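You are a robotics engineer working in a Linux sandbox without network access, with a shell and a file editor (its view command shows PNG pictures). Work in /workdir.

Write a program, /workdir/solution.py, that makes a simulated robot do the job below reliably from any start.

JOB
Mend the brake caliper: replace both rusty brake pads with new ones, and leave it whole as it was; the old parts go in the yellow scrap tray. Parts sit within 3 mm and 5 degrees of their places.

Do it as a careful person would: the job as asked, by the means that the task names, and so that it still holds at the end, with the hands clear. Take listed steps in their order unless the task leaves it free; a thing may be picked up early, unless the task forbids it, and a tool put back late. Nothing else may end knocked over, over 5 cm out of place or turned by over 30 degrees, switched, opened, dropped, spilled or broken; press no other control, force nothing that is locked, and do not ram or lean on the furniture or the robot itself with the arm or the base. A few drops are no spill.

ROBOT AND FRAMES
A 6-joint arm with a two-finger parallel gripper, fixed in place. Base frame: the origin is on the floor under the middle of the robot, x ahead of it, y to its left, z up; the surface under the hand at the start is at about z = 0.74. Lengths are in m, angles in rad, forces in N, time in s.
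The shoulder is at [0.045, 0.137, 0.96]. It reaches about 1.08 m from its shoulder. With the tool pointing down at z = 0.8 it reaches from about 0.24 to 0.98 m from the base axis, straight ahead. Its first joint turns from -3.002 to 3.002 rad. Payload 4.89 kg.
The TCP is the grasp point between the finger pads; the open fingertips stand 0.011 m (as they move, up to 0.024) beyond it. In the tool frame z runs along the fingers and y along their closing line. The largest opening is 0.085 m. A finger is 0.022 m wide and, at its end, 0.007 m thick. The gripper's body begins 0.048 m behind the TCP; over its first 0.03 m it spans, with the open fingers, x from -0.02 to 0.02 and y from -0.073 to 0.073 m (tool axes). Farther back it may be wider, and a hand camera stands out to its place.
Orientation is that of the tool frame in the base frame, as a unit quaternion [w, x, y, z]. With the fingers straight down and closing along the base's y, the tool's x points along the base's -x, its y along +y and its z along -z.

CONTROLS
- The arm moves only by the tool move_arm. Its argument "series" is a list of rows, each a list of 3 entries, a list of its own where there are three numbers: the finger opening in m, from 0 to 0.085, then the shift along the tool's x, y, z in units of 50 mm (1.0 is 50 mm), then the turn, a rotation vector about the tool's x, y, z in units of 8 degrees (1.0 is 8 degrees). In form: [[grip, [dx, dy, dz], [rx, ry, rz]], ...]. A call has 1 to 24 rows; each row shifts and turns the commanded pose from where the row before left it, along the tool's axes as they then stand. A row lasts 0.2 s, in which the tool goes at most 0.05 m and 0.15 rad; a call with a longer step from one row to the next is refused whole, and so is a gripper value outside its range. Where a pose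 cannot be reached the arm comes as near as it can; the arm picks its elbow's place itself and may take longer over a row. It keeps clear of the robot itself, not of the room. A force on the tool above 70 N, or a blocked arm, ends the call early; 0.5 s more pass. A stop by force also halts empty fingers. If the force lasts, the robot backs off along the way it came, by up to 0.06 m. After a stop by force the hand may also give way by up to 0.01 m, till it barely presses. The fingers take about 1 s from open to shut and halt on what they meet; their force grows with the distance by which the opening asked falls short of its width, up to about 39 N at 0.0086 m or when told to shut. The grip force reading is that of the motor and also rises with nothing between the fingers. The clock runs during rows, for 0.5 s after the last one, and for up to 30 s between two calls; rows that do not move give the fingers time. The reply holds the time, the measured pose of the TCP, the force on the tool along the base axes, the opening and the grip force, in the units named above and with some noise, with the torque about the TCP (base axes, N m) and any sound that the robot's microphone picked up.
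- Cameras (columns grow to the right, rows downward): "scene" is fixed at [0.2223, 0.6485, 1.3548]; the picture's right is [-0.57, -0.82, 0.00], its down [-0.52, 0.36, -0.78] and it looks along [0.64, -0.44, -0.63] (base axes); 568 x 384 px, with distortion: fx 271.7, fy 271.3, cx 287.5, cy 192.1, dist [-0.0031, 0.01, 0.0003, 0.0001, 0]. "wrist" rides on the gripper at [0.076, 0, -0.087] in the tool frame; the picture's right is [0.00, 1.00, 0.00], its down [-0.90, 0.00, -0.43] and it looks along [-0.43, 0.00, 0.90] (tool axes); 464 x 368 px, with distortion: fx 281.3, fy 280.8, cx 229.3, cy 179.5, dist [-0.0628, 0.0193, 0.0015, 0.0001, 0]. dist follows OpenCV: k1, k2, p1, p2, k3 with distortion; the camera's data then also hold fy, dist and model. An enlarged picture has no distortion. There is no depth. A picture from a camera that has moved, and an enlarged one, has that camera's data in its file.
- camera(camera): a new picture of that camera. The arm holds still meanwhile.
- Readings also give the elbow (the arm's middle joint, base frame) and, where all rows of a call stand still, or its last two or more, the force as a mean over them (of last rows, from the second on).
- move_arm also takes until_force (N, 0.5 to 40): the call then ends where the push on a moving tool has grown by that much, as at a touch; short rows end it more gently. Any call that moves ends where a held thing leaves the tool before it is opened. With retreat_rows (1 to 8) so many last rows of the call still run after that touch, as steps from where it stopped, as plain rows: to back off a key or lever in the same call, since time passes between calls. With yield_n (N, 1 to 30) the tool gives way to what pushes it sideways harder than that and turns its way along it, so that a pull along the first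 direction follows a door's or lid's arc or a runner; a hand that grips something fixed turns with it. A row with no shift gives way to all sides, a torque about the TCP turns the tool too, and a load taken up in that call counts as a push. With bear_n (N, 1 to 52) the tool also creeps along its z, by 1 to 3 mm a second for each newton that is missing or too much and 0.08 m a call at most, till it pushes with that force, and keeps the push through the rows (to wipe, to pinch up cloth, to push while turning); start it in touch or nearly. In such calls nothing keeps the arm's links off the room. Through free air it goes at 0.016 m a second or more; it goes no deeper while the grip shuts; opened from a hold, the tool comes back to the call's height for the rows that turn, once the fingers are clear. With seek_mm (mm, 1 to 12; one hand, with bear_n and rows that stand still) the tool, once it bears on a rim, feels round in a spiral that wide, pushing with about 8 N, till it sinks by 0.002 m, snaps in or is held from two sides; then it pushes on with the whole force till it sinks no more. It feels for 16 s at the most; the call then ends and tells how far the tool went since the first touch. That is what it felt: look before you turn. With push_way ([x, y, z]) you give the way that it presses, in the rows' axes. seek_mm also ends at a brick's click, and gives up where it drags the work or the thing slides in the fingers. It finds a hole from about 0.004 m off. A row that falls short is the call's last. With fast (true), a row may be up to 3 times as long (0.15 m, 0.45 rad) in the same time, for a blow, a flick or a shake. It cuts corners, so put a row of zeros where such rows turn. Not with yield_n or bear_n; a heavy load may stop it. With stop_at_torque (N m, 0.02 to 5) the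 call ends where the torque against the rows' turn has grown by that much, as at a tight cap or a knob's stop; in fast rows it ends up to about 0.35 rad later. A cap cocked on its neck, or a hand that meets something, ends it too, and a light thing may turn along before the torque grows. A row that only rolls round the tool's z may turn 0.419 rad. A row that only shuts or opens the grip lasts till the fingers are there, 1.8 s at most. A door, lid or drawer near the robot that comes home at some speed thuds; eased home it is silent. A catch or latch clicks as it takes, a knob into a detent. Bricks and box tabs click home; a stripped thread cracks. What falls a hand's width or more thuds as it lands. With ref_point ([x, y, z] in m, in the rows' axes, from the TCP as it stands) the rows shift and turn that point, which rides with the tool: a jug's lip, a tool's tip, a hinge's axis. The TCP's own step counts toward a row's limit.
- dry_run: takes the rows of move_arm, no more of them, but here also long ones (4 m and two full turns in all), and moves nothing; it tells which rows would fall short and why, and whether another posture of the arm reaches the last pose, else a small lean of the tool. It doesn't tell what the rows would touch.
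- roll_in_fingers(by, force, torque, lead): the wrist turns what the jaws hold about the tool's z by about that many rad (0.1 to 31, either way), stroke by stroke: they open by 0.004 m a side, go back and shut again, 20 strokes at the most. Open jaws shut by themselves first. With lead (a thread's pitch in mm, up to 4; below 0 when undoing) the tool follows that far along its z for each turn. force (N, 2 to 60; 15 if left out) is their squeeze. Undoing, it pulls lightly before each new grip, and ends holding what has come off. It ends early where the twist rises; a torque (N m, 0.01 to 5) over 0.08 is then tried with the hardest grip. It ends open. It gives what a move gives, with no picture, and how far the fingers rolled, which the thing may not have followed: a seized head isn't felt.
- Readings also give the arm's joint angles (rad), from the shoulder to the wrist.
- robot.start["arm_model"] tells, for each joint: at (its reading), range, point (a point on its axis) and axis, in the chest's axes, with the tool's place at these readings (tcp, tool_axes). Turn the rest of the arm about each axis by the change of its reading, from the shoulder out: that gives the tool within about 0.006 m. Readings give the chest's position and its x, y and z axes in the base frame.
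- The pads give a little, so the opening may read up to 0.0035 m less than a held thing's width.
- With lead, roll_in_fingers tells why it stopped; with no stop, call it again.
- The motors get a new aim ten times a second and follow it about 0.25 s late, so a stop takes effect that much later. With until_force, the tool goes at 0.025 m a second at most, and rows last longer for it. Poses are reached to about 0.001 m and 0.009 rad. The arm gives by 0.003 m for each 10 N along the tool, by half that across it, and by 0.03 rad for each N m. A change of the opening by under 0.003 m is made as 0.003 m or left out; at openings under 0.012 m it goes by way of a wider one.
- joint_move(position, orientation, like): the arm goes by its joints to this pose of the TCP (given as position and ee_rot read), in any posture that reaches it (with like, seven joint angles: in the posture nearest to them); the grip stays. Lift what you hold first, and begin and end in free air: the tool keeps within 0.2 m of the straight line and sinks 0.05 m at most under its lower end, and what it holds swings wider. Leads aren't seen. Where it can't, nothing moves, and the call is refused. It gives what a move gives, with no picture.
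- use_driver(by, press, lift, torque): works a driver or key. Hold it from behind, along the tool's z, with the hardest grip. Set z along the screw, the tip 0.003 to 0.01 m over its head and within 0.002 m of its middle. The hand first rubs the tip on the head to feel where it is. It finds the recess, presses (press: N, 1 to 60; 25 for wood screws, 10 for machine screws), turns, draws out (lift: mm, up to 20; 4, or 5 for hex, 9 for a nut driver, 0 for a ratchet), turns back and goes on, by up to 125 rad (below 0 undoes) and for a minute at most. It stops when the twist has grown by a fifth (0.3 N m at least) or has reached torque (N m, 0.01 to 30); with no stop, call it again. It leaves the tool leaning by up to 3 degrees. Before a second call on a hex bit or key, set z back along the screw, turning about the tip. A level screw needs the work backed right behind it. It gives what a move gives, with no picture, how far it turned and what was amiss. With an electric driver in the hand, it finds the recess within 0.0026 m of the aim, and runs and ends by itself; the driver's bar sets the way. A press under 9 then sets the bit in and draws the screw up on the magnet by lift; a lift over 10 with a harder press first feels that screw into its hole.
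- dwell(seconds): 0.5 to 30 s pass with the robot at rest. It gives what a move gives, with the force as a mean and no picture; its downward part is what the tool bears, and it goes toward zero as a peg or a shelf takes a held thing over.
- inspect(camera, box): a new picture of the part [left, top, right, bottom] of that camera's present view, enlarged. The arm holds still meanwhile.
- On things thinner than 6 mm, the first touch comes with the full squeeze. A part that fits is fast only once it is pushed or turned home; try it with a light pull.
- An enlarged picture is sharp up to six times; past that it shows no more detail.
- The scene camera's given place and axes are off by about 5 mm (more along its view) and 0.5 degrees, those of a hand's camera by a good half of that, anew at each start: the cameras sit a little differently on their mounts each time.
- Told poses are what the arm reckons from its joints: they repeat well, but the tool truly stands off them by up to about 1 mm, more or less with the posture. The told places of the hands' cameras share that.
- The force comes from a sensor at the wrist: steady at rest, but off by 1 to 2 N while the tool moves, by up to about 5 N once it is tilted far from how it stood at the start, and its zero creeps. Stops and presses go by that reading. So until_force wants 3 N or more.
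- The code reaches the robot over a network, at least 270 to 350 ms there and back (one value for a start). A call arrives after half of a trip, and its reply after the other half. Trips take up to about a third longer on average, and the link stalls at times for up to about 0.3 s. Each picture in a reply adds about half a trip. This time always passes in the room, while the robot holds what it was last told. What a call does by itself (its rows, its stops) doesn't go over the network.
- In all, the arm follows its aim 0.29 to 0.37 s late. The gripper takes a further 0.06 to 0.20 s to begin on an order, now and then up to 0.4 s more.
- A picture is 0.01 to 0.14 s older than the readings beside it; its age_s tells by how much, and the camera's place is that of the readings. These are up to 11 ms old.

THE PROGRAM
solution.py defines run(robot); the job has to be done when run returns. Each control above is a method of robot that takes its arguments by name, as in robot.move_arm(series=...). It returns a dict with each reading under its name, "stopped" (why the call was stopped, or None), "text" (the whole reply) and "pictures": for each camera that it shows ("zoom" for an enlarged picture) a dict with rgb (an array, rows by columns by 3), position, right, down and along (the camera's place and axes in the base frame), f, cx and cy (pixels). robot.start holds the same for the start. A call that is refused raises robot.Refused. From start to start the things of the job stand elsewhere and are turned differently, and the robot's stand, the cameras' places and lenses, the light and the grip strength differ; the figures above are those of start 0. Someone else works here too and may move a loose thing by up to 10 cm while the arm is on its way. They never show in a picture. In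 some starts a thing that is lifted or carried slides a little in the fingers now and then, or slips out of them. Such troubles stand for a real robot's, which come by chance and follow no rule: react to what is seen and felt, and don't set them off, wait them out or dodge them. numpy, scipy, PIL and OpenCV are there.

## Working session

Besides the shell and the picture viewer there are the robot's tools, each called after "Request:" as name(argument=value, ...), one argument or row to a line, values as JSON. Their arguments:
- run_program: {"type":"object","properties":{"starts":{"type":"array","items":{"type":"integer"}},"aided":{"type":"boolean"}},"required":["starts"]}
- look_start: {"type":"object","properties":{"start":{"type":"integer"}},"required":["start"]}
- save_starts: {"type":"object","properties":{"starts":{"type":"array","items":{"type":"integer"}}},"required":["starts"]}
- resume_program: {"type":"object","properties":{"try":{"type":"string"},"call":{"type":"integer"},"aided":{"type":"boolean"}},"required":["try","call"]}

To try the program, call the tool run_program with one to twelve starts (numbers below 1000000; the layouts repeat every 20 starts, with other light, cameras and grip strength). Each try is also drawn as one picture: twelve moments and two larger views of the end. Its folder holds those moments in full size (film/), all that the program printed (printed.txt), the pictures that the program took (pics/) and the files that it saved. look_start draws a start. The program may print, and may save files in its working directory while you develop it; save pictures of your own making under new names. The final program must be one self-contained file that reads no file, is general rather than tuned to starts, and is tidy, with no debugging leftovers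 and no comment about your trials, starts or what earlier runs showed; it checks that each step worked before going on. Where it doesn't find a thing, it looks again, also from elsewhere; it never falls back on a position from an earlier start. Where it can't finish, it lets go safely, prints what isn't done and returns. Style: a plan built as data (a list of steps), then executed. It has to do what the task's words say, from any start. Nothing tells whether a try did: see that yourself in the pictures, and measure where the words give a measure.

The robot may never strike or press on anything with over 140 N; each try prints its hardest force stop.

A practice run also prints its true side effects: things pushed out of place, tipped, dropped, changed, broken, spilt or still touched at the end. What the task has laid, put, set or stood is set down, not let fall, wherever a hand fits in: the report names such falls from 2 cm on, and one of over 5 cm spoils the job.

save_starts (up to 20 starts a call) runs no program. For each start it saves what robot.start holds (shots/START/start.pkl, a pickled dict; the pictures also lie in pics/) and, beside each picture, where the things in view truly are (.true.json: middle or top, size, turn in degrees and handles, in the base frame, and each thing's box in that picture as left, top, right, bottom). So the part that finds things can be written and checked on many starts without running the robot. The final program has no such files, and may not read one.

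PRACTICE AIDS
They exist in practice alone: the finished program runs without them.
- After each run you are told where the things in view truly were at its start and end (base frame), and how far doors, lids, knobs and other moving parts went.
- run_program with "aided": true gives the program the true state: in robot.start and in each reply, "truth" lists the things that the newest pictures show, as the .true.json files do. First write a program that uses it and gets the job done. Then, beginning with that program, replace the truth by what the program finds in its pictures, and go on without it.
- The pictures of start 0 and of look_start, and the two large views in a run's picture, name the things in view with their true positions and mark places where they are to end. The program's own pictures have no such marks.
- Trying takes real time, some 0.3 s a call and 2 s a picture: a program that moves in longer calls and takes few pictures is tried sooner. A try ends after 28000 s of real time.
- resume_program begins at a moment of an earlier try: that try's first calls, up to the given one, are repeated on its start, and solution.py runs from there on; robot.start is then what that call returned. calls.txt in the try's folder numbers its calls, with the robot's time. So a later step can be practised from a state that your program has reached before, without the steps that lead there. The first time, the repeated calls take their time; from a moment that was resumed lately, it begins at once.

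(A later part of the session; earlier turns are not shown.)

View /workdir/a.png

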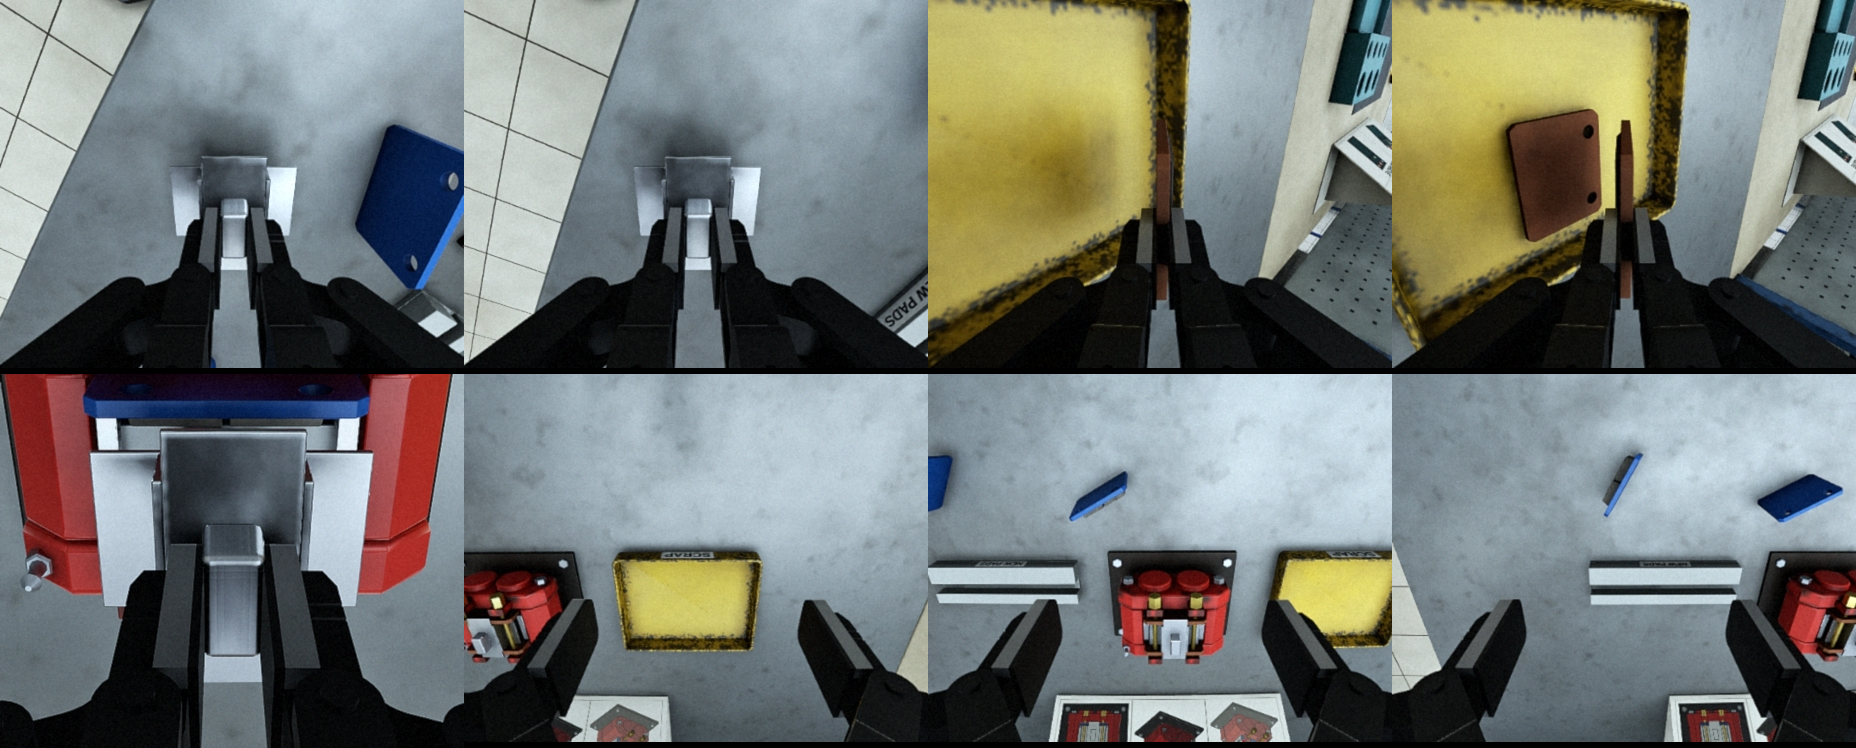

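```bash
cd /workdir && ls && wc -l src/*.py && cat src/00*.py src/10_geometry.py src/20_shapes.py src/25_parts.py
```

```text
a.png
b.png
c.png
dev
m0.png
m1.png
pics
runs
shots
solution.py
src
start0
  282 src/10_geometry.py
  107 src/20_shapes.py
   83 src/25_parts.py
  341 src/30_vision.py
  150 src/40_arm.py
  249 src/50_bench.py
  342 src/60_job.py
 1554 total
"""Replace both brake pads of the caliper.

Things are found by fitting edge models of them to the pictures, and are taken and set down
with grasps that are checked against everything that was found. The job itself is the list PLAN
at the end of the file. Shapes are given in mm; all else is in m, rad and N.
"""
import copy
import itertools
from collections import namedtuple
from functools import cached_property, lru_cache

import cv2
import numpy as np
from scipy.spatial import ConvexHull
from scipy.spatial.transform import Rotation

MM = 0.001
DEG = np.pi / 180
BENCH_Z = 0.74
X, Y, Z = np.eye(3)


class Setback(Exception):
    """A step did not work out, and may be tried again."""


class Impasse(Exception):
    """The job cannot be finished."""


# ---------------------------------------------------------------- poses (4 x 4 matrices)

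def pose(position=(0, 0, 0), rotation=np.eye(3)):
    result = np.eye(4)
    result[:3, :3], result[:3, 3] = rotation, position
    return result


def shift(x=0.0, y=0.0, z=0.0):
    return pose((x, y, z))


def turn(axis, angle):
    return pose(rotation=Rotation.from_rotvec(np.multiply(axis, angle)).as_matrix())


def swing(start, end):
    """The shortest turn that takes one direction into another."""
    axis = np.cross(start, end)
    return turn(unit(axis) if np.linalg.norm(axis) > 1e-9 else X, angle_between(start, end))


def inverse(frame):
    return pose(-frame[:3, :3].T @ frame[:3, 3], frame[:3, :3].T)


def apply(frame, points):
    return np.asarray(points) @ frame[:3, :3].T + frame[:3, 3]


def nudged(frame, change):
    """The pose shifted by change[:3] and turned about its own origin by change[3:]."""
    return pose(frame[:3, 3] + change[:3], Rotation.from_rotvec(change[3:]).as_matrix() @ frame[:3, :3])


def difference(frame, reference):
    """The change that nudges the reference onto the pose."""
    spin = Rotation.from_matrix(frame[:3, :3] @ reference[:3, :3].T).as_rotvec()
    return np.r_[frame[:3, 3] - reference[:3, 3], spin]


def apart(frame, reference):
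    """Distance and angle between two poses."""
    change = difference(frame, reference)
    return np.linalg.norm(change[:3]), np.linalg.norm(change[3:])


def near(frame, reference, distance, angle):
    gap, twist = apart(frame, reference)
    return gap <= distance and twist <= angle


def unit(vectors):
    return vectors / np.maximum(np.linalg.norm(vectors, axis=-1, keepdims=True), 1e-12)


def heading(vector):
    return np.arctan2(vector[1], vector[0])


def wrapped(angle):
    return (angle + np.pi) % (2 * np.pi) - np.pi


def angle_between(a, b):
    return np.arccos(np.clip(a @ b, -1, 1))


def sphere_directions(count):
    index = np.arange(count) + 0.5
    height, around = 1 - 2 * index / count, np.pi * (1 + 5 ** 0.5) * index
    radius = np.sqrt(1 - height ** 2)
    return np.c_[radius * np.cos(around), radius * np.sin(around), height]


# ---------------------------------------------------------------- models

ANY, RED, RUST, YELLOW, BLUE, GREY, DARK, STEEL = range(8)
DIRECTIONS = sphere_directions(240)


class Solid:
    """A convex piece of a shape, spanned by corners in mm; `drawn` if its edges show in pictures."""

    def __init__(self, corners, colour=ANY, drawn=True):
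        self.hull = ConvexHull(np.asarray(corners, float) * MM)
        self.corners = self.hull.points[self.hull.vertices]
        self.planes = np.unique(self.hull.equations.round(7) + 0.0, axis=0)
        self.middle = (self.corners.min(0) + self.corners.max(0)) / 2
        self.radius = np.linalg.norm(self.corners - self.middle, axis=1).max()
        self.colour, self.drawn = colour, drawn

    def edges(self):
        """Each edge as its two ends and the normals of its two faces."""
        hull = self.hull
        for face, neighbours in enumerate(hull.neighbors):
            for opposite, other in enumerate(neighbours):
                first, second = hull.equations[face, :3], hull.equations[other, :3]
                if face < other and first @ second < 0.99999:
                    yield (*hull.points[np.delete(hull.simplices[face], opposite)], first, second)

    def distance(self, points):
        """A lower bound of the distance to each point; negative inside."""
        return (points @ self.planes[:, :3].T + self.planes[:, 3]).max(-1)

    def hides(self, eye, points, swell):
        """Which points are hidden from the eye by the solid, grown by `swell`."""
        outside = self.planes[:, :3] @ eye + self.planes[:, 3] - swell
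        slope = (points - eye) @ self.planes[:, :3].T
        slope[np.abs(slope) < 1e-12] = 1e-12
        crossing = -outside / slope
        enter = np.where(slope < 0, crossing, 0).max(1)
        leave = np.where(slope > 0, crossing, 1).min(1)
        return np.maximum(enter, 0) < np.minimum(leave, 1)


class Shape:
    """Convex solids, and lines on their faces, sampled along the edges every `spacing` mm.

    `twins` are turns of the shape that look much like it.
    """

    def __init__(self, solids, spacing, lines=(), twins=()):
        self.solids, self.twins = solids, [np.eye(4), *twins]
        self.corners = np.vstack([solid.corners for solid in solids])
        self.middle = (self.corners.min(0) + self.corners.max(0)) / 2
        self.radius = np.linalg.norm(self.corners - self.middle, axis=1).max()
        edges = [(*edge, solid.drawn) for solid in solids for edge in solid.edges()]
        for path, normal in lines:
            path = np.asarray(path, float) * MM
            edges += [(a, b, normal, normal, True) for a, b in zip(path, path[1:])]
        start, end, first, second, drawn = (np.array(column) for column in zip(*edges))
        counts = np.maximum(1, np.linalg.norm(end - start, axis=1) / (spacing * MM) + 0.5).astype(int)
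        owner = np.repeat(np.arange(len(counts)), counts)
        share = np.concatenate([(np.arange(count) + 0.5) / count for count in counts])
        points = start[owner] + (end - start)[owner] * share[:, None]
        depth = self.distance(points)
        self.skin = np.vstack([self.corners, points[depth > -MM]])
        keep = drawn[owner] & (depth > -0.05 * MM)
        owner = owner[keep]
        self.points, self.tangents = points[keep], unit(end - start)[owner]
        self.lengths = (np.linalg.norm(end - start, axis=1) / counts)[owner] / (spacing * MM)
        self.normals = np.stack([first[owner], second[owner]])
        bend = (self.normals[0] * self.normals[1]).sum(1)
        self.rounded = (bend > np.cos(25 * DEG)) & (bend < 0.999999)

    def distance(self, points):
        return np.min([solid.distance(points) for solid in self.solids], axis=0)

    def hides(self, eye, points, swell):
        return np.any([solid.hides(eye, points, swell) for solid in self.solids], axis=0)

    def edges_seen(self, eye):
        """Indices of the edge samples that show from the eye."""
        facing = ((eye - self.points) * self.normals).sum(-1) > 0
        index = np.flatnonzero(np.where(self.rounded, facing[0] != facing[1], facing.any(0)))
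        return index[~self.hides(eye, self.points[index], -0.05 * MM)]

    @cached_property
    def rests(self):
        """The poses in which it can rest on level ground through the origin."""
        volumes = [solid.hull.volume for solid in self.solids]
        weight = np.average([solid.middle for solid in self.solids], axis=0, weights=volumes)
        hull, result = ConvexHull(self.corners), []
        for *normal, level in np.unique(hull.equations.round(7) + 0.0, axis=0):
            foot = weight - (weight @ normal + level) * np.array(normal)
            if (hull.equations @ np.r_[foot, 1]).max() < 1e-6:
                result.append(shift(z=-level) @ swing(np.array(normal), -Z))
        return np.array(result)

    @cached_property
    def surface(self):
        """Points spread evenly over the faces of known colour, with their normals and colours."""
        rng = np.random.default_rng(0)
        triangles = np.vstack([solid.hull.points[solid.hull.simplices] for solid in self.solids])
        normals = np.vstack([solid.hull.equations[:, :3] for solid in self.solids])
        colours = np.concatenate([[solid.colour] * len(solid.hull.simplices) for solid in self.solids])
        area = np.linalg.norm(np.cross(*(triangles[:, 1:] - triangles[:, :1]).swapaxes(0, 1)), axis=1)
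        area *= colours != ANY
        face = rng.choice(len(area), 1500, p=area / area.sum())
        points = (triangles[face] * rng.dirichlet([1, 1, 1], len(face))[:, :, None]).sum(1)
        keep = self.distance(points + 0.1 * MM * normals[face]) > 0
        return points[keep], normals[face][keep], colours[face][keep]

    def surface_seen(self, eye):
        """Indices of the surface points that show from the eye, and how squarely each does."""
        points, normals, _ = self.surface
        facing = (unit(eye - points) * normals).sum(1)
        index = np.flatnonzero(facing > 0)
        index = index[~self.hides(eye, points[index], -0.05 * MM)]
        return index, facing[index]

    @cached_property
    def aspects(self):
        """For each of DIRECTIONS, some edge samples and surface points that show from there."""
        def spread(index, weights, count):
            shares = (np.arange(count) + 0.5) / count * weights.sum()
            return np.append(index, 0)[np.searchsorted(np.cumsum(weights), shares)]

        edges, faces = [], []
        for direction in DIRECTIONS:
            eye = self.middle + direction * 6 * self.radius
            index = self.edges_seen(eye)
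            across = np.linalg.norm(np.cross(self.tangents[index], direction), axis=1)
            edges.append(spread(index, self.lengths[index] * across, 60))
            faces.append(spread(*self.surface_seen(eye), 30))
        return np.array(edges), np.array(faces)


def gap_between(shape, frame, other, other_frame, enough=0.03):
    """The clearance between two shapes at their poses, up to `enough`."""
    relative = inverse(other_frame) @ frame
    gap = enough
    for mine, theirs, into in ((shape, other, relative), (other, shape, inverse(relative))):
        middle = apply(into, mine.middle)
        close = [solid for solid in theirs.solids if solid.distance(middle) < mine.radius + enough]
        if not close:
            return gap
        points = apply(into, mine.skin)
        low, high = theirs.corners.min(0) - enough, theirs.corners.max(0) + enough
        points = points[((points > low) & (points < high)).all(1)]
        if len(points):
            gap = min(gap, *(solid.distance(points).min() for solid in close))
    return gap


def box(xs, ys, zs, colour=ANY, drawn=True):
    return Solid(list(itertools.product(xs, ys, zs)), colour, drawn)


def on_plane(outline, axis, level):
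    return np.insert(np.asarray(outline, float), axis, level, axis=1)


def prism(outline, axis, levels, colour=ANY, drawn=True):
    """An outline in the two other coordinates, drawn out along an axis."""
    return Solid(np.vstack([on_plane(outline, axis, level) for level in levels]), colour, drawn)


def ring(a, b, radius, count=16, phase=0.0):
    angles = phase + np.linspace(0, 2 * np.pi, count + 1)
    return np.c_[a + radius * np.cos(angles), b + radius * np.sin(angles)]


def mirrored(outline):
    return [(side * a, b) for a, b in outline for side in (-1, 1)]


def both(extent):
    return -extent, extent


def caliper_shape():
    """Origin on the bench under its middle; x runs along the pins from head to tip."""
    solids = [box(both(75), both(90), (0, 5), DARK), box(both(9.4), both(32.8), (36, 68.8), STEEL),
              box(both(28), both(39), (5, 35.8), DARK, False),
              prism(ring(38, -62, 5, 6), 2, (62, 87), STEEL, False)]
    for s in (-1, 1):
        bridge = [(s * 38.6, 75), (s * 51.8, 75), (s * 68.7, 60.2), (s * 68.7, 5), (s * 38.6, 5)]
        solids += [prism(mirrored([(52, 75.1), (70.4, 60.3), (70.4, 23), (56, 5)]), 0, (s * 27.6, s * 47), RED),
                   prism(bridge, 0, both(27.6), RED),
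                   prism(mirrored([(19.3, 75), (21.5, 70.5), (21.5, 36)]), 1, (s * 32.8, s * 38.6), STEEL)]
        for t in (-1, 1):
            solids += [box((s * 34.3, s * 42.9), (t * 15.1, t * 32.9), (70, 96), RED),
                       prism(ring(t * 24, 47.8, 21.1, 24), 0, (s * 46, s * 56.2), RED),
                       prism(ring(t * 58, 49, 5.8, 6, 30 * DEG), 0, (s * 46, s * 54), STEEL, False),
                       prism(ring(s * 63, t * 78, 5.8, 6), 2, (4, 10), STEEL, False)]
    return Shape(solids, 3)


def pad_shape(lining, colour):
    """Origin in the middle of the backing; z points to the edge with the holes, y to the lining."""
    outline = mirrored([(34.2, 30), (37.5, 26.7), (37.5, -26.7), (34.2, -30)])
    solids = [prism(outline, 1, both(2.5), colour)]
    solids += [box((s * 1.1, s * 30.4), (2.5, 2.5 + lining), (-28.5, 9.8), GREY) for s in (-1, 1)]
    lines = [(on_plane(ring(s * 24, 21, 4.3, 12), 1, t * 2.5), t * Y) for s in (-1, 1) for t in (-1, 1)]
    return Shape(solids, 2, lines, [turn(axis, np.pi) for axis in (X, Y, Z)])


def pin_shape():
    """Origin in the middle of the head; x points to the tip, and two flats face along y."""
    shank = [on_plane(ring(0, 0, radius), 0, level) for level, radius in ((6, 2.9), (92.5, 2.9), (99, 0.8))]
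    solids = [prism(ring(0, 0, 7.5, 6, 30 * DEG), 0, both(6.9), YELLOW), Solid(np.vstack(shank), YELLOW)]
    return Shape(solids, 2, twins=[turn(X, 20 * DEG), turn(X, -20 * DEG)])


def plate_shape():
    """Origin under the middle of its top sheet; x runs along the knob, z points up."""
    solids = [box(both(30.9), both(13.9), (0.3, 2), STEEL), box(both(11.7), both(5.8), (1, 15.8), STEEL)]
    for s in (-1, 1):
        solids += [box(both(20.4), (s * 14.3, s * 15.7), (-14.3, 1.1), STEEL),
                   box(both(20.4), (s * 14.3, s * 30.8), (-14.3, -12.9), STEEL)]
    return Shape(solids, 2)


def tray_shape():
    """Origin on the bench under its middle; y runs along its length."""
    solids = [box(both(78), both(98), (0, 4), YELLOW, False)]
    for s in (-1, 1):
        solids += [box((s * 76, s * 80), both(100), (0, 30)), box(both(80), (s * 96, s * 100), (0, 30))]
    return Shape(solids, 6)


def stand_shape():
    """Origin on the bench under its middle; y runs along its two rails."""
    return Shape([box((-30, -3), both(105), (0, 24), GREY), box((15, 30), both(105), (0, 24), GREY),
                  box(both(29), both(104), (0, 4), GREY, False)], 6)


def leaflet_shape():
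    """Origin on the bench under the middle of its front edge; it leans back along x."""
    def on_face(corners):
        return np.array(list(corners)) @ [Y, slope, normal]

    slope, normal = unit(np.array([140.0, 0, 265])), unit(np.array([-265.0, 0, 140]))
    outlines = [[(-71, 12), (-195, 12), (-195, 116), (-71, 116), (-71, 12)]]
    patches = [((-35, 35), (170, 195)), ((-90, -105), (35, 95)), ((-162, -178), (35, 95))]
    for a, b in ((0, 0), (135, 0), (135, 135)):
        outlines.append([(a + 64, b + 60), (a - 13, b + 27), (a - 60, b + 60)])
        patches.append(((a - 30, a + 35), (b + 55, b + 85)))
    solids = [Solid(on_face(itertools.product(both(210), (0, 302), (0, -1)))),
              box((10, 193), both(205), (0, 2), ANY, False)]
    solids += [Solid(on_face(itertools.product(*patch, (0.5, -1.5))), RED, False) for patch in patches]
    return Shape(solids, 8, [(on_face(on_plane(outline, 2, 0.6)), normal) for outline in outlines])


def fingertip(opening):
    """How far the fingertips stand beyond the TCP; they swing on parallel links."""
    return np.sqrt(0.0575 ** 2 - (opening / 2 - 0.0056) ** 2) - 0.033


@lru_cache(maxsize=None)
def hand_shape(opening, as_seen=False):
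    """The gripper with its camera and the wrist in the tool frame, or what that camera sees of it."""
    face, tip = opening / 2 / MM, fingertip(opening) / MM
    bend = np.arctan2(37, 44) - np.arctan2(face - 5.6, tip + 33) - 0.12
    knuckle = (30.6 + 31.7 * np.cos(bend), -83.5 + 31.7 * np.sin(bend))
    solids = [box(both(20), both(40), (-80, -60))]
    if not as_seen:
        solids += [prism(ring(0, 0, 45, 8, 22.5 * DEG), 2, (-190, -78)), prism(ring(0, 0, 60, 8), 2, (-305, -190)),
                   prism([(40, -140), (40, -118), (62, -92), (92, -76), (108, -108)], 1, both(20)),
                   box((-62, -40), both(22), (-140, -85))]
    for side in (-1, 1):
        def link(width, *joints):
            return prism(np.vstack([ring(y, z, 6.5, 6) for y, z in joints]) * (side, 1), 0, both(width))

        solids += [box(both(11), (side * face, side * (face + 7)), (tip - 37.5, tip + 2.5 * as_seen)),
                   box(both(7.5), (side * (face + 6), side * (face + 14)), (tip - 45, tip - 11)),
                   link(13.5, (face + 9, tip - 42), (face + 25.6, tip - 51)),
                   link(19.5, (face + 7.6, tip - 44.5), (13.2, -77.5)),
                   link(13.5, (face + 25.6, tip - 51), knuckle, (30.6, -83.5))]
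    return Shape(solids, 4)


CALIPER, PIN, PLATE = caliper_shape(), pin_shape(), plate_shape()
NEW_PAD, OLD_PAD = pad_shape(10, BLUE), pad_shape(2.5, RUST)
TRAY, STAND, LEAFLET = tray_shape(), stand_shape(), leaflet_shape()


# ---------------------------------------------------------------- the parts, and how they are handled

OPEN = 0.085

Grasp = namedtuple('Grasp', 'pose width opening cost seats')

# ready: how the part is laid on the bench so that it can be taken for fitting
# alike: turns that leave it looking the same
# way_out, entry: the way out of its seat in the caliper's frame, and how far out it comes free
# push: the force in N that tells that it is home
Kind = namedtuple('Kind', 'shape colour grasps ready alike way_out entry guided push feelers')


def pinches(middle, size, axis, way, offsets, depths, pitches, cost=0.0, seats=False, frame=np.eye(4)):
    """Grasps across one axis of a block in mm; `seats` if they hold the part well enough to fit it."""
    width, span = np.dot(size, axis), np.multiply(size, 1 - axis)
    first, second = np.diag(span)[span > 0]
    steps = (np.arange(24) + 0.5) / 24 - 0.5
    face = (steps[:, None, None] * first + steps[:, None] * second).reshape(-1, 3)
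    whole = span[span > 0].prod()
    grasps = []
    for pitch in pitches:
        along = apply(turn(axis, pitch * DEG), way)
        across = np.cross(axis, along)
        for offset, depth in itertools.product(offsets, depths):
            behind = depth - (face - offset) @ along
            area = whole * np.mean((np.abs((face - offset) @ across) < 11) & (behind > 0) & (behind < 37))
            if area < 10:
                continue
            origin = (middle + offset + along * depth) * MM - along * fingertip(width * MM)
            total = cost + 0.5 * min(whole, 100) / area + 0.02 * np.linalg.norm(offset)
            for side, opening in itertools.product((1, -1), sorted({min(width + spare, 85) for spare in (15, 9)})):
                tool = frame @ pose(origin, np.c_[side * across, side * axis, along])
                grasps.append(Grasp(tool, width * MM, opening * MM, total + 10 / (opening - width), seats))
    return grasps


def pad_kind(shape, colour):
    around, depths = range(0, 360, 15), np.arange(-7, 10, 1.5)
    grasps = pinches((0, 0, 20), (75, 5, 20), Y, -Z, [0 * X, 18 * X, -18 * X], (7, 3), range(-40, 41, 20), seats=True)
    grasps += pinches((0, 0, 0), (75, 5, 53), X, Y, [-3 * Z, 12 * Z, -16 * Z], depths, around)
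    grasps += pinches((0, 0, 0), (68, 5, 60), Z, Y, [0 * X, 18 * X, -18 * X], depths, around, 0.5)
    return Kind(shape, colour, grasps, [turn(X, -6 * DEG)], [np.eye(4)], Z, 0.045, 0.02, 8,
                [0 * X, X, -X, 2 * Y, -2 * Y, 2 * X, -2 * X])


def pin_kind():
    sixths = [turn(X, k * 60 * DEG) for k in range(6)]
    offsets, pitches = [-6.5 * X, -9 * X], range(-45, 46, 15)
    grasps = []
    for sixth in sixths:
        grasps += pinches((0, 0, 0), (14, 13, 7.5), Y, -Z, offsets, (3.5,), pitches, 0, True, sixth)
        grasps += pinches((0, 0, 0), (14, 15, 6), Y, -Z, offsets, (4,), pitches, 0.2, True, sixth @ turn(X, 30 * DEG))
    ready = [turn(X, roll * DEG) @ sixth for roll in (8, 30) for sixth in sixths]
    return Kind(PIN, YELLOW, grasps, ready, sixths, -X, 0.098, 0.055, 35, [0 * Z, 2 * Z, -2 * Z, 2 * Y, -2 * Y, 4 * Z, -4 * Z])


def plate_kind():
    around, depths = range(0, 360, 15), range(-6, 9, 2)
    grasps = pinches((0, 0, 9), (23, 12, 14), Y, -Z, [0 * X], (4, 0), range(-40, 41, 20), seats=True)
    grasps += pinches((0, 0, 1), (62, 28, 2), X, Z, [0 * Y, 8 * Y, -8 * Y], depths, around, 0.5)
    grasps += pinches((0, 0, -13.6), (41, 62, 1.5), Y, Z, [0 * X], depths, around, 1)
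    return Kind(PLATE, STEEL, grasps, [np.eye(4)], [np.eye(4), turn(Z, np.pi)], Z, 0.02, 0.006, 4,
                [0 * X, X, -X, 2 * X, -2 * X, 3 * X, -3 * X])


PIN_KIND, PLATE_KIND = pin_kind(), plate_kind()
OLD_KIND, NEW_KIND = pad_kind(OLD_PAD, RUST), pad_kind(NEW_PAD, BLUE)
NEAR_SLOT = shift(-0.0245, 0, 0.066) @ turn(Z, -90 * DEG)
FAR_SLOT = turn(Z, np.pi) @ NEAR_SLOT

# Each part's kind, and its seat in the caliper's frame.
PARTS = {
    'left pin': (PIN_KIND, shift(-0.05, 0.024, 0.087)),
    'right pin': (PIN_KIND, shift(-0.05, -0.024, 0.087)),
    'plate': (PLATE_KIND, shift(z=0.096)),
    'near rusty pad': (OLD_KIND, NEAR_SLOT),
    'far rusty pad': (OLD_KIND, FAR_SLOT),
    'far new pad': (NEW_KIND, FAR_SLOT),
    'near new pad': (NEW_KIND, NEAR_SLOT),
}

cat: 'src/00*.py': No such file or directory
```

```bash
cd /workdir && cat src/30_vision.py
```

```text
# ---------------------------------------------------------------- pictures

class Lens:
    """What is learnt about a camera: its colour cast, and how it truly sits against its told place."""

    def __init__(self):
        self.gain = np.ones(3)
        self.correction = np.eye(4)

    def balance(self, view):
        pixels = view.image[::4, ::4].reshape(-1, 3)
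        top = pixels.max(1)
        plain = pixels[(top > 60) & (top < 240) & (pixels.min(1) > 0.65 * top)]
        if len(plain) > 100:
            self.gain = 1 / np.median(plain / plain.mean(1, keepdims=True), axis=0)


def told_pose(picture):
    axes = np.c_[picture['right'], picture['down'], picture['along']]
    return pose(picture['position'], Rotation.from_matrix(axes).as_matrix())


class View:
    """An undistorted picture with its camera; `hand` is the gripper's shape and pose in it."""

    def __init__(self, picture, lens, hand=None):
        self.lens, self.hand, self.told = lens, hand, told_pose(picture)
        self.focal = np.array([picture['f'], picture.get('fy', picture['f'])])
        self.centre = np.array([picture['cx'], picture['cy']])
        rgb = np.ascontiguousarray(picture['rgb'])
        if picture.get('dist') is not None:
            matrix = np.array([[self.focal[0], 0, self.centre[0]], [0, self.focal[1], self.centre[1]], Z])
            maps = cv2.initUndistortRectifyMap(matrix, np.array(picture['dist'], float), None, matrix,
                                               rgb.shape[1::-1], cv2.CV_32FC1)
            rgb = cv2.remap(rgb, *maps, cv2.INTER_CUBIC, borderMode=cv2.BORDER_REPLICATE)
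        self.image = cv2.GaussianBlur(rgb.astype(np.float32), (0, 0), 0.7)
        self.size = np.array(rgb.shape[1::-1])

    @property
    def pose(self):
        return self.told @ self.lens.correction

    def pixels(self, points):
        """Where points in the camera's frame show."""
        return points[..., :2] / np.maximum(points[..., 2:], 0.01) * self.focal + self.centre

    def project(self, points):
        return self.pixels(apply(inverse(self.pose), points))

    def contains(self, pixels, border=3):
        return ((pixels > border) & (pixels < self.size - 1 - border)).all(-1)

    def rays(self, pixels):
        slopes = (np.asarray(pixels, float) - self.centre) / self.focal
        return unit(np.concatenate([slopes, np.ones_like(slopes[..., :1])], -1) @ self.pose[:3, :3].T)

    def on_level(self, pixels, height):
        rays, eye = self.rays(pixels), self.pose[:3, 3]
        return eye + rays * (height - eye[2]) / np.minimum(rays[..., 2:], -1e-3)

    def hidden(self, points, screens, swell=0.4 * MM):
        """Which points lie behind the hand or one of the screens (shapes with poses)."""
        result = np.zeros(len(points), bool)
        eye = self.pose[:3, 3]
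        rays = unit(points - eye)
        for shape, frame in screens:
            miss = np.linalg.norm(np.cross(rays, apply(frame, shape.middle) - eye), axis=1)
            index = np.flatnonzero(~result & (miss < shape.radius))
            if len(index):
                back = inverse(frame)
                toward = points[index] - 2 * MM * rays[index]
                result[index] = shape.hides(apply(back, eye), apply(back, toward), swell)
        return result

    def sample(self, maps, layer, pixels):
        column, row = np.moveaxis(np.clip(pixels + 0.5, 0, self.size - 1).astype(int), -1, 0)
        return maps[layer, row, column]

    def shows(self, pixels):
        return self.sample(self.open_field[None], 0, pixels)

    def outside(self, screens):
        """A mask of the pixels that are neither on the border nor covered by a screen."""
        mask = np.pad(np.ones(self.size[::-1] - 4, np.uint8), 2)
        for shape, frame in screens:
            for solid in shape.solids:
                corners = apply(inverse(self.pose) @ frame, solid.corners)
                if corners[:, 2].min() > 0.01:
                    cv2.fillConvexPoly(mask, cv2.convexHull(np.int32(self.pixels(corners))), 0)
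        return mask

    @cached_property
    def open_field(self):
        return self.outside(self.screens(()))

    def without(self, screens):
        """The same view with the screens blanked out."""
        result = copy.copy(self)
        result.open_field = self.open_field & cv2.erode(self.outside(screens), np.ones((7, 7), np.uint8))
        return result

    def in_hand(self):
        """The same view in the tool's frame."""
        result = copy.copy(self)
        result.told, result.hand = inverse(self.hand[1]) @ self.told, (self.hand[0], np.eye(4))
        return result

    def screens(self, others):
        return list(others) + ([self.hand] if self.hand else [])

    @cached_property
    def colours(self):
        """A mask for each colour of the models."""
        hue, saturation, value = cv2.split(cv2.cvtColor(self.image * self.lens.gain.astype(np.float32),
                                                        cv2.COLOR_RGB2HSV))
        vivid = (saturation > 0.3) & (saturation * value > 12)
        return np.stack([np.ones_like(vivid), vivid & ((hue > 335) | (hue < 11)),
                         vivid & (hue >= 11) & (hue < 35), vivid & (hue >= 35) & (hue < 70),
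                         vivid & (hue > 200) & (hue < 245) & (saturation > 0.36),
                         ~vivid, ~vivid & (value < 95), ~vivid & (value > 45)])

    @cached_property
    def edge_distances(self):
        """For each of eight edge directions, how many pixels it is to the next edge like that."""
        smooth = cv2.GaussianBlur(16 * np.sqrt(self.image + 8), (0, 0), 0.8)
        across, down = cv2.Sobel(smooth, cv2.CV_32F, 1, 0), cv2.Sobel(smooth, cv2.CV_32F, 0, 1)
        channel = (across ** 2 + down ** 2).argmax(2)[..., None]
        across, down = (np.take_along_axis(slope, channel, 2)[..., 0] for slope in (across, down))
        edges = cv2.Canny(np.int16(4 * across), np.int16(4 * down), 45, 90, L2gradient=True) > 0
        sector = np.arctan2(down, across) * 8 / np.pi
        alike = [edges & (np.abs((sector - k + 4) % 8 - 4) < 1) for k in range(8)]
        return np.stack([cv2.distanceTransform(np.uint8(~mask), cv2.DIST_L2, 3) for mask in alike]).clip(0, 999)

    def edge_offsets(self, pixels, normals, reach):
        """How far along each normal the likeliest edge lies, and how strong that edge is."""
        steps = np.arange(-np.ceil(reach) - 1, np.ceil(reach) + 1.1, 0.5)
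        profile = 0
        for aside in (-1.5, 0, 1.5):
            line = (pixels + aside * normals[:, ::-1] * (1, -1))[:, None] + steps[:, None] * normals[:, None]
            profile += cv2.remap(self.image, line.astype(np.float32), None, cv2.INTER_CUBIC,
                                 borderMode=cv2.BORDER_REPLICATE) / 3
        slope = np.sqrt(((profile[:, 2:] - profile[:, :-2]) ** 2).mean(2))
        before, here, after = slope[:, :-2], slope[:, 1:-1], slope[:, 2:]
        merit = np.sqrt(here) * np.exp(-(steps[2:-2] / reach) ** 2) * ((here >= before) & (here > after) & (here > 1.5))
        at = np.arange(len(pixels)), merit.argmax(1)
        bend = np.minimum(before[at] - 2 * here[at] + after[at], -1e-6)
        offsets = steps[2:-2][at[1]] + 0.25 * np.clip((before[at] - after[at]) / bend, -1, 1)
        return offsets, here[at] * (merit[at] > 0)

    def blobs(self, colour, height, smallest, largest, join=5):
        """The patches of a colour, as points on a level, that cover an area between the given ones."""
        mask = self.colours[colour] & self.open_field
        joined = cv2.morphologyEx(mask, cv2.MORPH_CLOSE, np.ones((join, join), np.uint8))
        _, _, stats, middles = cv2.connectedComponentsWithStats(joined)
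        points = self.on_level(middles[1:], height)
        depth = apply(inverse(self.pose), points)[:, 2]
        areas = stats[1:, cv2.CC_STAT_AREA] * (depth / self.focal[0]) ** 2
        return [points[k] for k in np.argsort(-areas) if smallest < areas[k] < largest]


# ---------------------------------------------------------------- fitting models to pictures

class EdgeMatch:
    """The edges of a shape in a view, each sample paired with an edge of the picture nearby."""

    def __init__(self, view, shape, frame, screens, reach):
        relative = inverse(view.pose) @ frame
        index = shape.edges_seen(inverse(relative)[:3, 3])
        self.whole = shape.lengths[index].sum()
        index = index[view.contains(view.pixels(apply(relative, shape.points[index])))]
        self.index = index = index[~view.hidden(apply(frame, shape.points[index]), screens)]
        points = apply(relative, shape.points[index])
        self.pixels = view.pixels(points)
        along = view.pixels(points + 0.1 * MM * shape.tangents[index] @ relative[:3, :3].T) - self.pixels
        self.normals = normals = unit(along)[:, ::-1] * (1, -1)
        scale = view.focal[0] / max(np.median(points[:, 2]), 0.05) if len(index) else 1.0
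        self.noise = np.hypot(0.45, 0.15 * MM * scale)
        self.reach = max(2.5, reach * scale)
        self.offsets, strength = view.edge_offsets(self.pixels, normals, self.reach) if len(index) else np.zeros((2, 0))
        self.shares = shape.lengths[index] * np.minimum(1, np.linalg.norm(along, axis=1) / (0.1 * MM * scale))
        self.clarity = np.minimum(1, strength / 5)
        slope = normals * view.focal / points[:, 2:]
        slope = np.c_[slope, -(slope * points[:, :2]).sum(1) / points[:, 2]]
        in_room = slope @ view.pose[:3, :3].T
        self.by_pose = np.c_[in_room, np.cross(shape.points[index] @ frame[:3, :3].T, in_room)]
        self.by_lens = -np.c_[slope, np.cross(points, slope)]

    @property
    def weights(self):
        width = max(self.noise, self.reach / 3)
        return 0.2 * self.shares * self.clarity / (1 + (self.offsets / width) ** 2) ** 2 / width ** 2

    @property
    def found(self):
        """How much of the edges in view is there in the picture."""
        return (self.shares * np.minimum(1, 2 * self.clarity) * np.exp(-0.5 * (self.offsets / (2 * self.noise)) ** 2)).sum()


RANDOM = np.random.default_rng(0)
TELLING = np.array([0, 1, 1, 1, 1, 0.7, 0.7, 0.3])
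FREE = np.array([0.02, 0.02, 0.02, 0.3, 0.3, 0.3])
ADRIFT = np.array([0.02, 0.02, 0.02, 0.02, 0.02, 0.05])
SNUG = np.array([0.001, 0.001, 0.001, 0.02, 0.02, 0.02])
PINCHED = np.array([0.02, 0.0007, 0.02, 0.005, 0.3, 0.005])
UPRIGHT = np.array([0.02, 0.02, 0.001, 0.002, 0.002, 0.3])


def refine(shape, start, views, screens=(), slack=FREE, reaches=(3, 2, 2, 1.2, 1.2, 0.8, 0.8)):
    """The pose near `start` that best lays the shape's edges on those of the views."""
    frame = start
    for reach in reaches:
        stiffness, pull = np.diag(slack ** -2.0), -difference(frame, start) / slack ** 2
        for view in views:
            match = EdgeMatch(view, shape, frame, view.screens(screens), reach * MM)
            weighted = match.by_pose.T * match.weights
            stiffness, pull = stiffness + weighted @ match.by_pose, pull + weighted @ match.offsets
        frame = nudged(frame, np.linalg.solve(stiffness, pull))
    return frame


class Sighting:
    """A pose of a shape, and how well the views bear it out."""

    def __init__(self, shape, frame, views, screens=()):
        self.pose = frame
        whole = shown = found = painted = alike = 1e-6
        points, _, colours = shape.surface
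        for view in views:
            match = EdgeMatch(view, shape, frame, view.screens(screens), 0.8 * MM)
            whole, shown, found = whole + match.whole, shown + match.shares.sum(), found + match.found
            index, facing = shape.surface_seen(apply(inverse(frame), view.pose[:3, 3]))
            places = apply(frame, points[index])
            pixels = view.project(places)
            facing = facing * (view.contains(pixels) & ~view.hidden(places, view.screens(screens)))
            painted += facing.sum()
            alike += facing @ view.sample(view.colours, colours[index], pixels)
        self.in_sight, self.edges, self.colour = shown / whole, found / shown, alike / painted
        self.merit = shown * (self.edges + self.colour - 1.2)
        self.sure = self.in_sight > 0.15 and self.edges > 0.55 and self.colour > 0.6


def likeness(shape, frames, view, tolerance):
    """How well each of many poses fits the view's edges and colours, roughly; zero where it is out of sight."""
    relative = inverse(view.pose) @ frames
    back, origins = relative[:, :3, :3].swapaxes(1, 2), relative[:, None, :3, 3]
    middles = shape.middle @ back + origins[:, 0]
    aspect = ((back @ middles[..., None])[..., 0] @ DIRECTIONS.T).argmin(1)
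    edges, faces = (table[aspect] for table in shape.aspects)
    points = shape.points[edges] @ back + origins
    pixels = view.pixels(points)
    along = view.pixels(points + MM * shape.tangents[edges] @ back) - pixels
    sector = np.rint(np.arctan2(-along[..., 0], along[..., 1]) * 8 / np.pi).astype(int) % 8
    width = np.maximum(1, tolerance * view.focal[0] / np.maximum(middles[:, 2:], 0.05))
    closeness = 1 / (1 + (view.sample(view.edge_distances, sector, pixels) / width) ** 2)
    result = ((closeness - 0.3) * view.shows(pixels)).mean(1)
    points, _, colours = shape.surface
    pixels = view.pixels(points[faces] @ back + origins)
    alike = (view.sample(view.colours, colours[faces], pixels) - 0.5) * TELLING[colours[faces]]
    return result + (alike * view.shows(pixels)).mean(1)


def scattered(shape, frames, distance, count, slack):
    """For each pose, itself and others around it."""
    change = RANDOM.normal(size=(len(frames), count, 6)) * distance * slack / FREE
    change[:, 0] = 0
    spins = Rotation.from_rotvec(change[..., 3:].reshape(-1, 3) * 1.5 / shape.radius).as_matrix()
    result = np.repeat(frames, count, axis=0)
    middles = result[:, :3, :3] @ shape.middle + result[:, :3, 3] + change[..., :3].reshape(-1, 3)
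    result[:, :3, :3] = spins @ result[:, :3, :3]
    result[:, :3, 3] = middles - result[:, :3, :3] @ shape.middle
    return result


def guesses(shape, place, spread, count, upright):
    """Poses around a place: upright on the bench, or else in any way that the shape can lie or lean."""
    spins = Rotation.from_rotvec(RANDOM.uniform(-np.pi, np.pi, (count, 1)) * Z).as_matrix()
    raised = np.zeros(count)
    if not upright:
        spins = spins @ RANDOM.choice(shape.rests, count)[:, :3, :3]
        spins[::3] = Rotation.random(len(spins[::3]), RANDOM).as_matrix()
        raised[::2] = RANDOM.uniform(0, max(place[2] - BENCH_Z, 0), len(raised[::2]))
    frames = np.tile(np.eye(4), (count, 1, 1))
    frames[:, :3, :3] = spins
    frames[:, :3, 3] = place + RANDOM.uniform(-spread, spread, (count, 3)) - spins @ shape.middle
    frames[:, 2, 3] = BENCH_Z + raised - (spins[:, 2] @ shape.corners.T).min(1)
    return frames


def climb(shape, frames, views, screens, slack):
    """The best sighting that is reached from any of many poses, by ever smaller random steps."""
    def scores(tolerance):
        return sum(likeness(shape, frames, view, tolerance) for view in views)

    size = shape.radius / 50
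    score = scores(5 * size)
    for step, keep in ((5, 200), (4, 150), (3, 100), (2.5, 70), (2, 50), (1.5, 30), (1, 20), (0.7, 15), (0.4, 15)):
        tries = 1500 // keep + 5
        frames = scattered(shape, frames[np.argsort(-score)[:keep]], 0.7 * step * size, tries, slack)
        score = scores(step * size).reshape(keep, tries)
        frames, score = frames[np.arange(keep) * tries + score.argmax(1)], score.max(1)
    distinct = []
    for frame in frames[np.argsort(-score)]:
        if len(distinct) < 3 and not any(near(frame, other, 5 * size, 15 * DEG) for other in distinct):
            distinct.append(frame)
    return best_fit(shape, distinct, views, screens, slack)


def best_fit(shape, starts, views, screens=(), slack=FREE):
    fits = (refine(shape, start, views, screens, slack) for start in starts)
    return max((Sighting(shape, frame, views, screens) for frame in fits), key=lambda sighting: sighting.merit)


def search(shape, place, spread, views, screens=(), upright=False, count=6000):
    """The best sighting of a shape within about `spread` of a place."""
    slack = UPRIGHT if upright else FREE
    best = climb(shape, guesses(shape, place, spread, count, upright), views, screens, slack)
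    return best_fit(shape, [best.pose @ twin for twin in shape.twins], views, screens, slack)


def calibrate(lens, shape, start, views, screens):
    """Fit the hand camera's mount, and with it the pose of a shape on the bench seen from several sides."""
    slopes, offsets = [0.02 * np.eye(5)], [np.zeros(5)]
    for view in views:
        seen = climb(shape, scattered(shape, start[None], 6 * MM, 2000, ADRIFT), [view], screens, ADRIFT)
        if seen.sure:
            slopes.append(np.c_[X, Y, -view.pose[:3, :3]])
            offsets.append(apply(seen.pose, shape.middle) - apply(start, shape.middle))
    step = np.linalg.lstsq(np.vstack(slopes), np.concatenate(offsets), rcond=None)[0]
    frame, lens.correction = shift(*step[:2]) @ start, lens.correction @ shift(*step[2:])
    slack = np.r_[UPRIGHT * (1, 1, 0.3, 1, 1, 1), 0.002, 0.002, 0.006, [0.3 * DEG] * 3]
    for reach in (2, 1.5, 1.5, 1.2, 1, 1, 0.8, 0.8, 0.6, 0.6):
        stiffness = np.diag(slack ** -2.0)
        pull = -np.r_[difference(frame, start), difference(lens.correction, np.eye(4))] / slack ** 2
        for view in views:
            match = EdgeMatch(view, shape, frame, view.screens(screens), reach * MM)
            slopes = np.c_[match.by_pose, match.by_lens]
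            weighted = slopes.T * match.weights * 0.3
            stiffness, pull = stiffness + weighted @ slopes, pull + weighted @ match.offsets
        step = np.linalg.solve(stiffness, pull)
        frame, lens.correction = nudged(frame, step[:6]), lens.correction @ nudged(np.eye(4), step[6:])
    return frame
```

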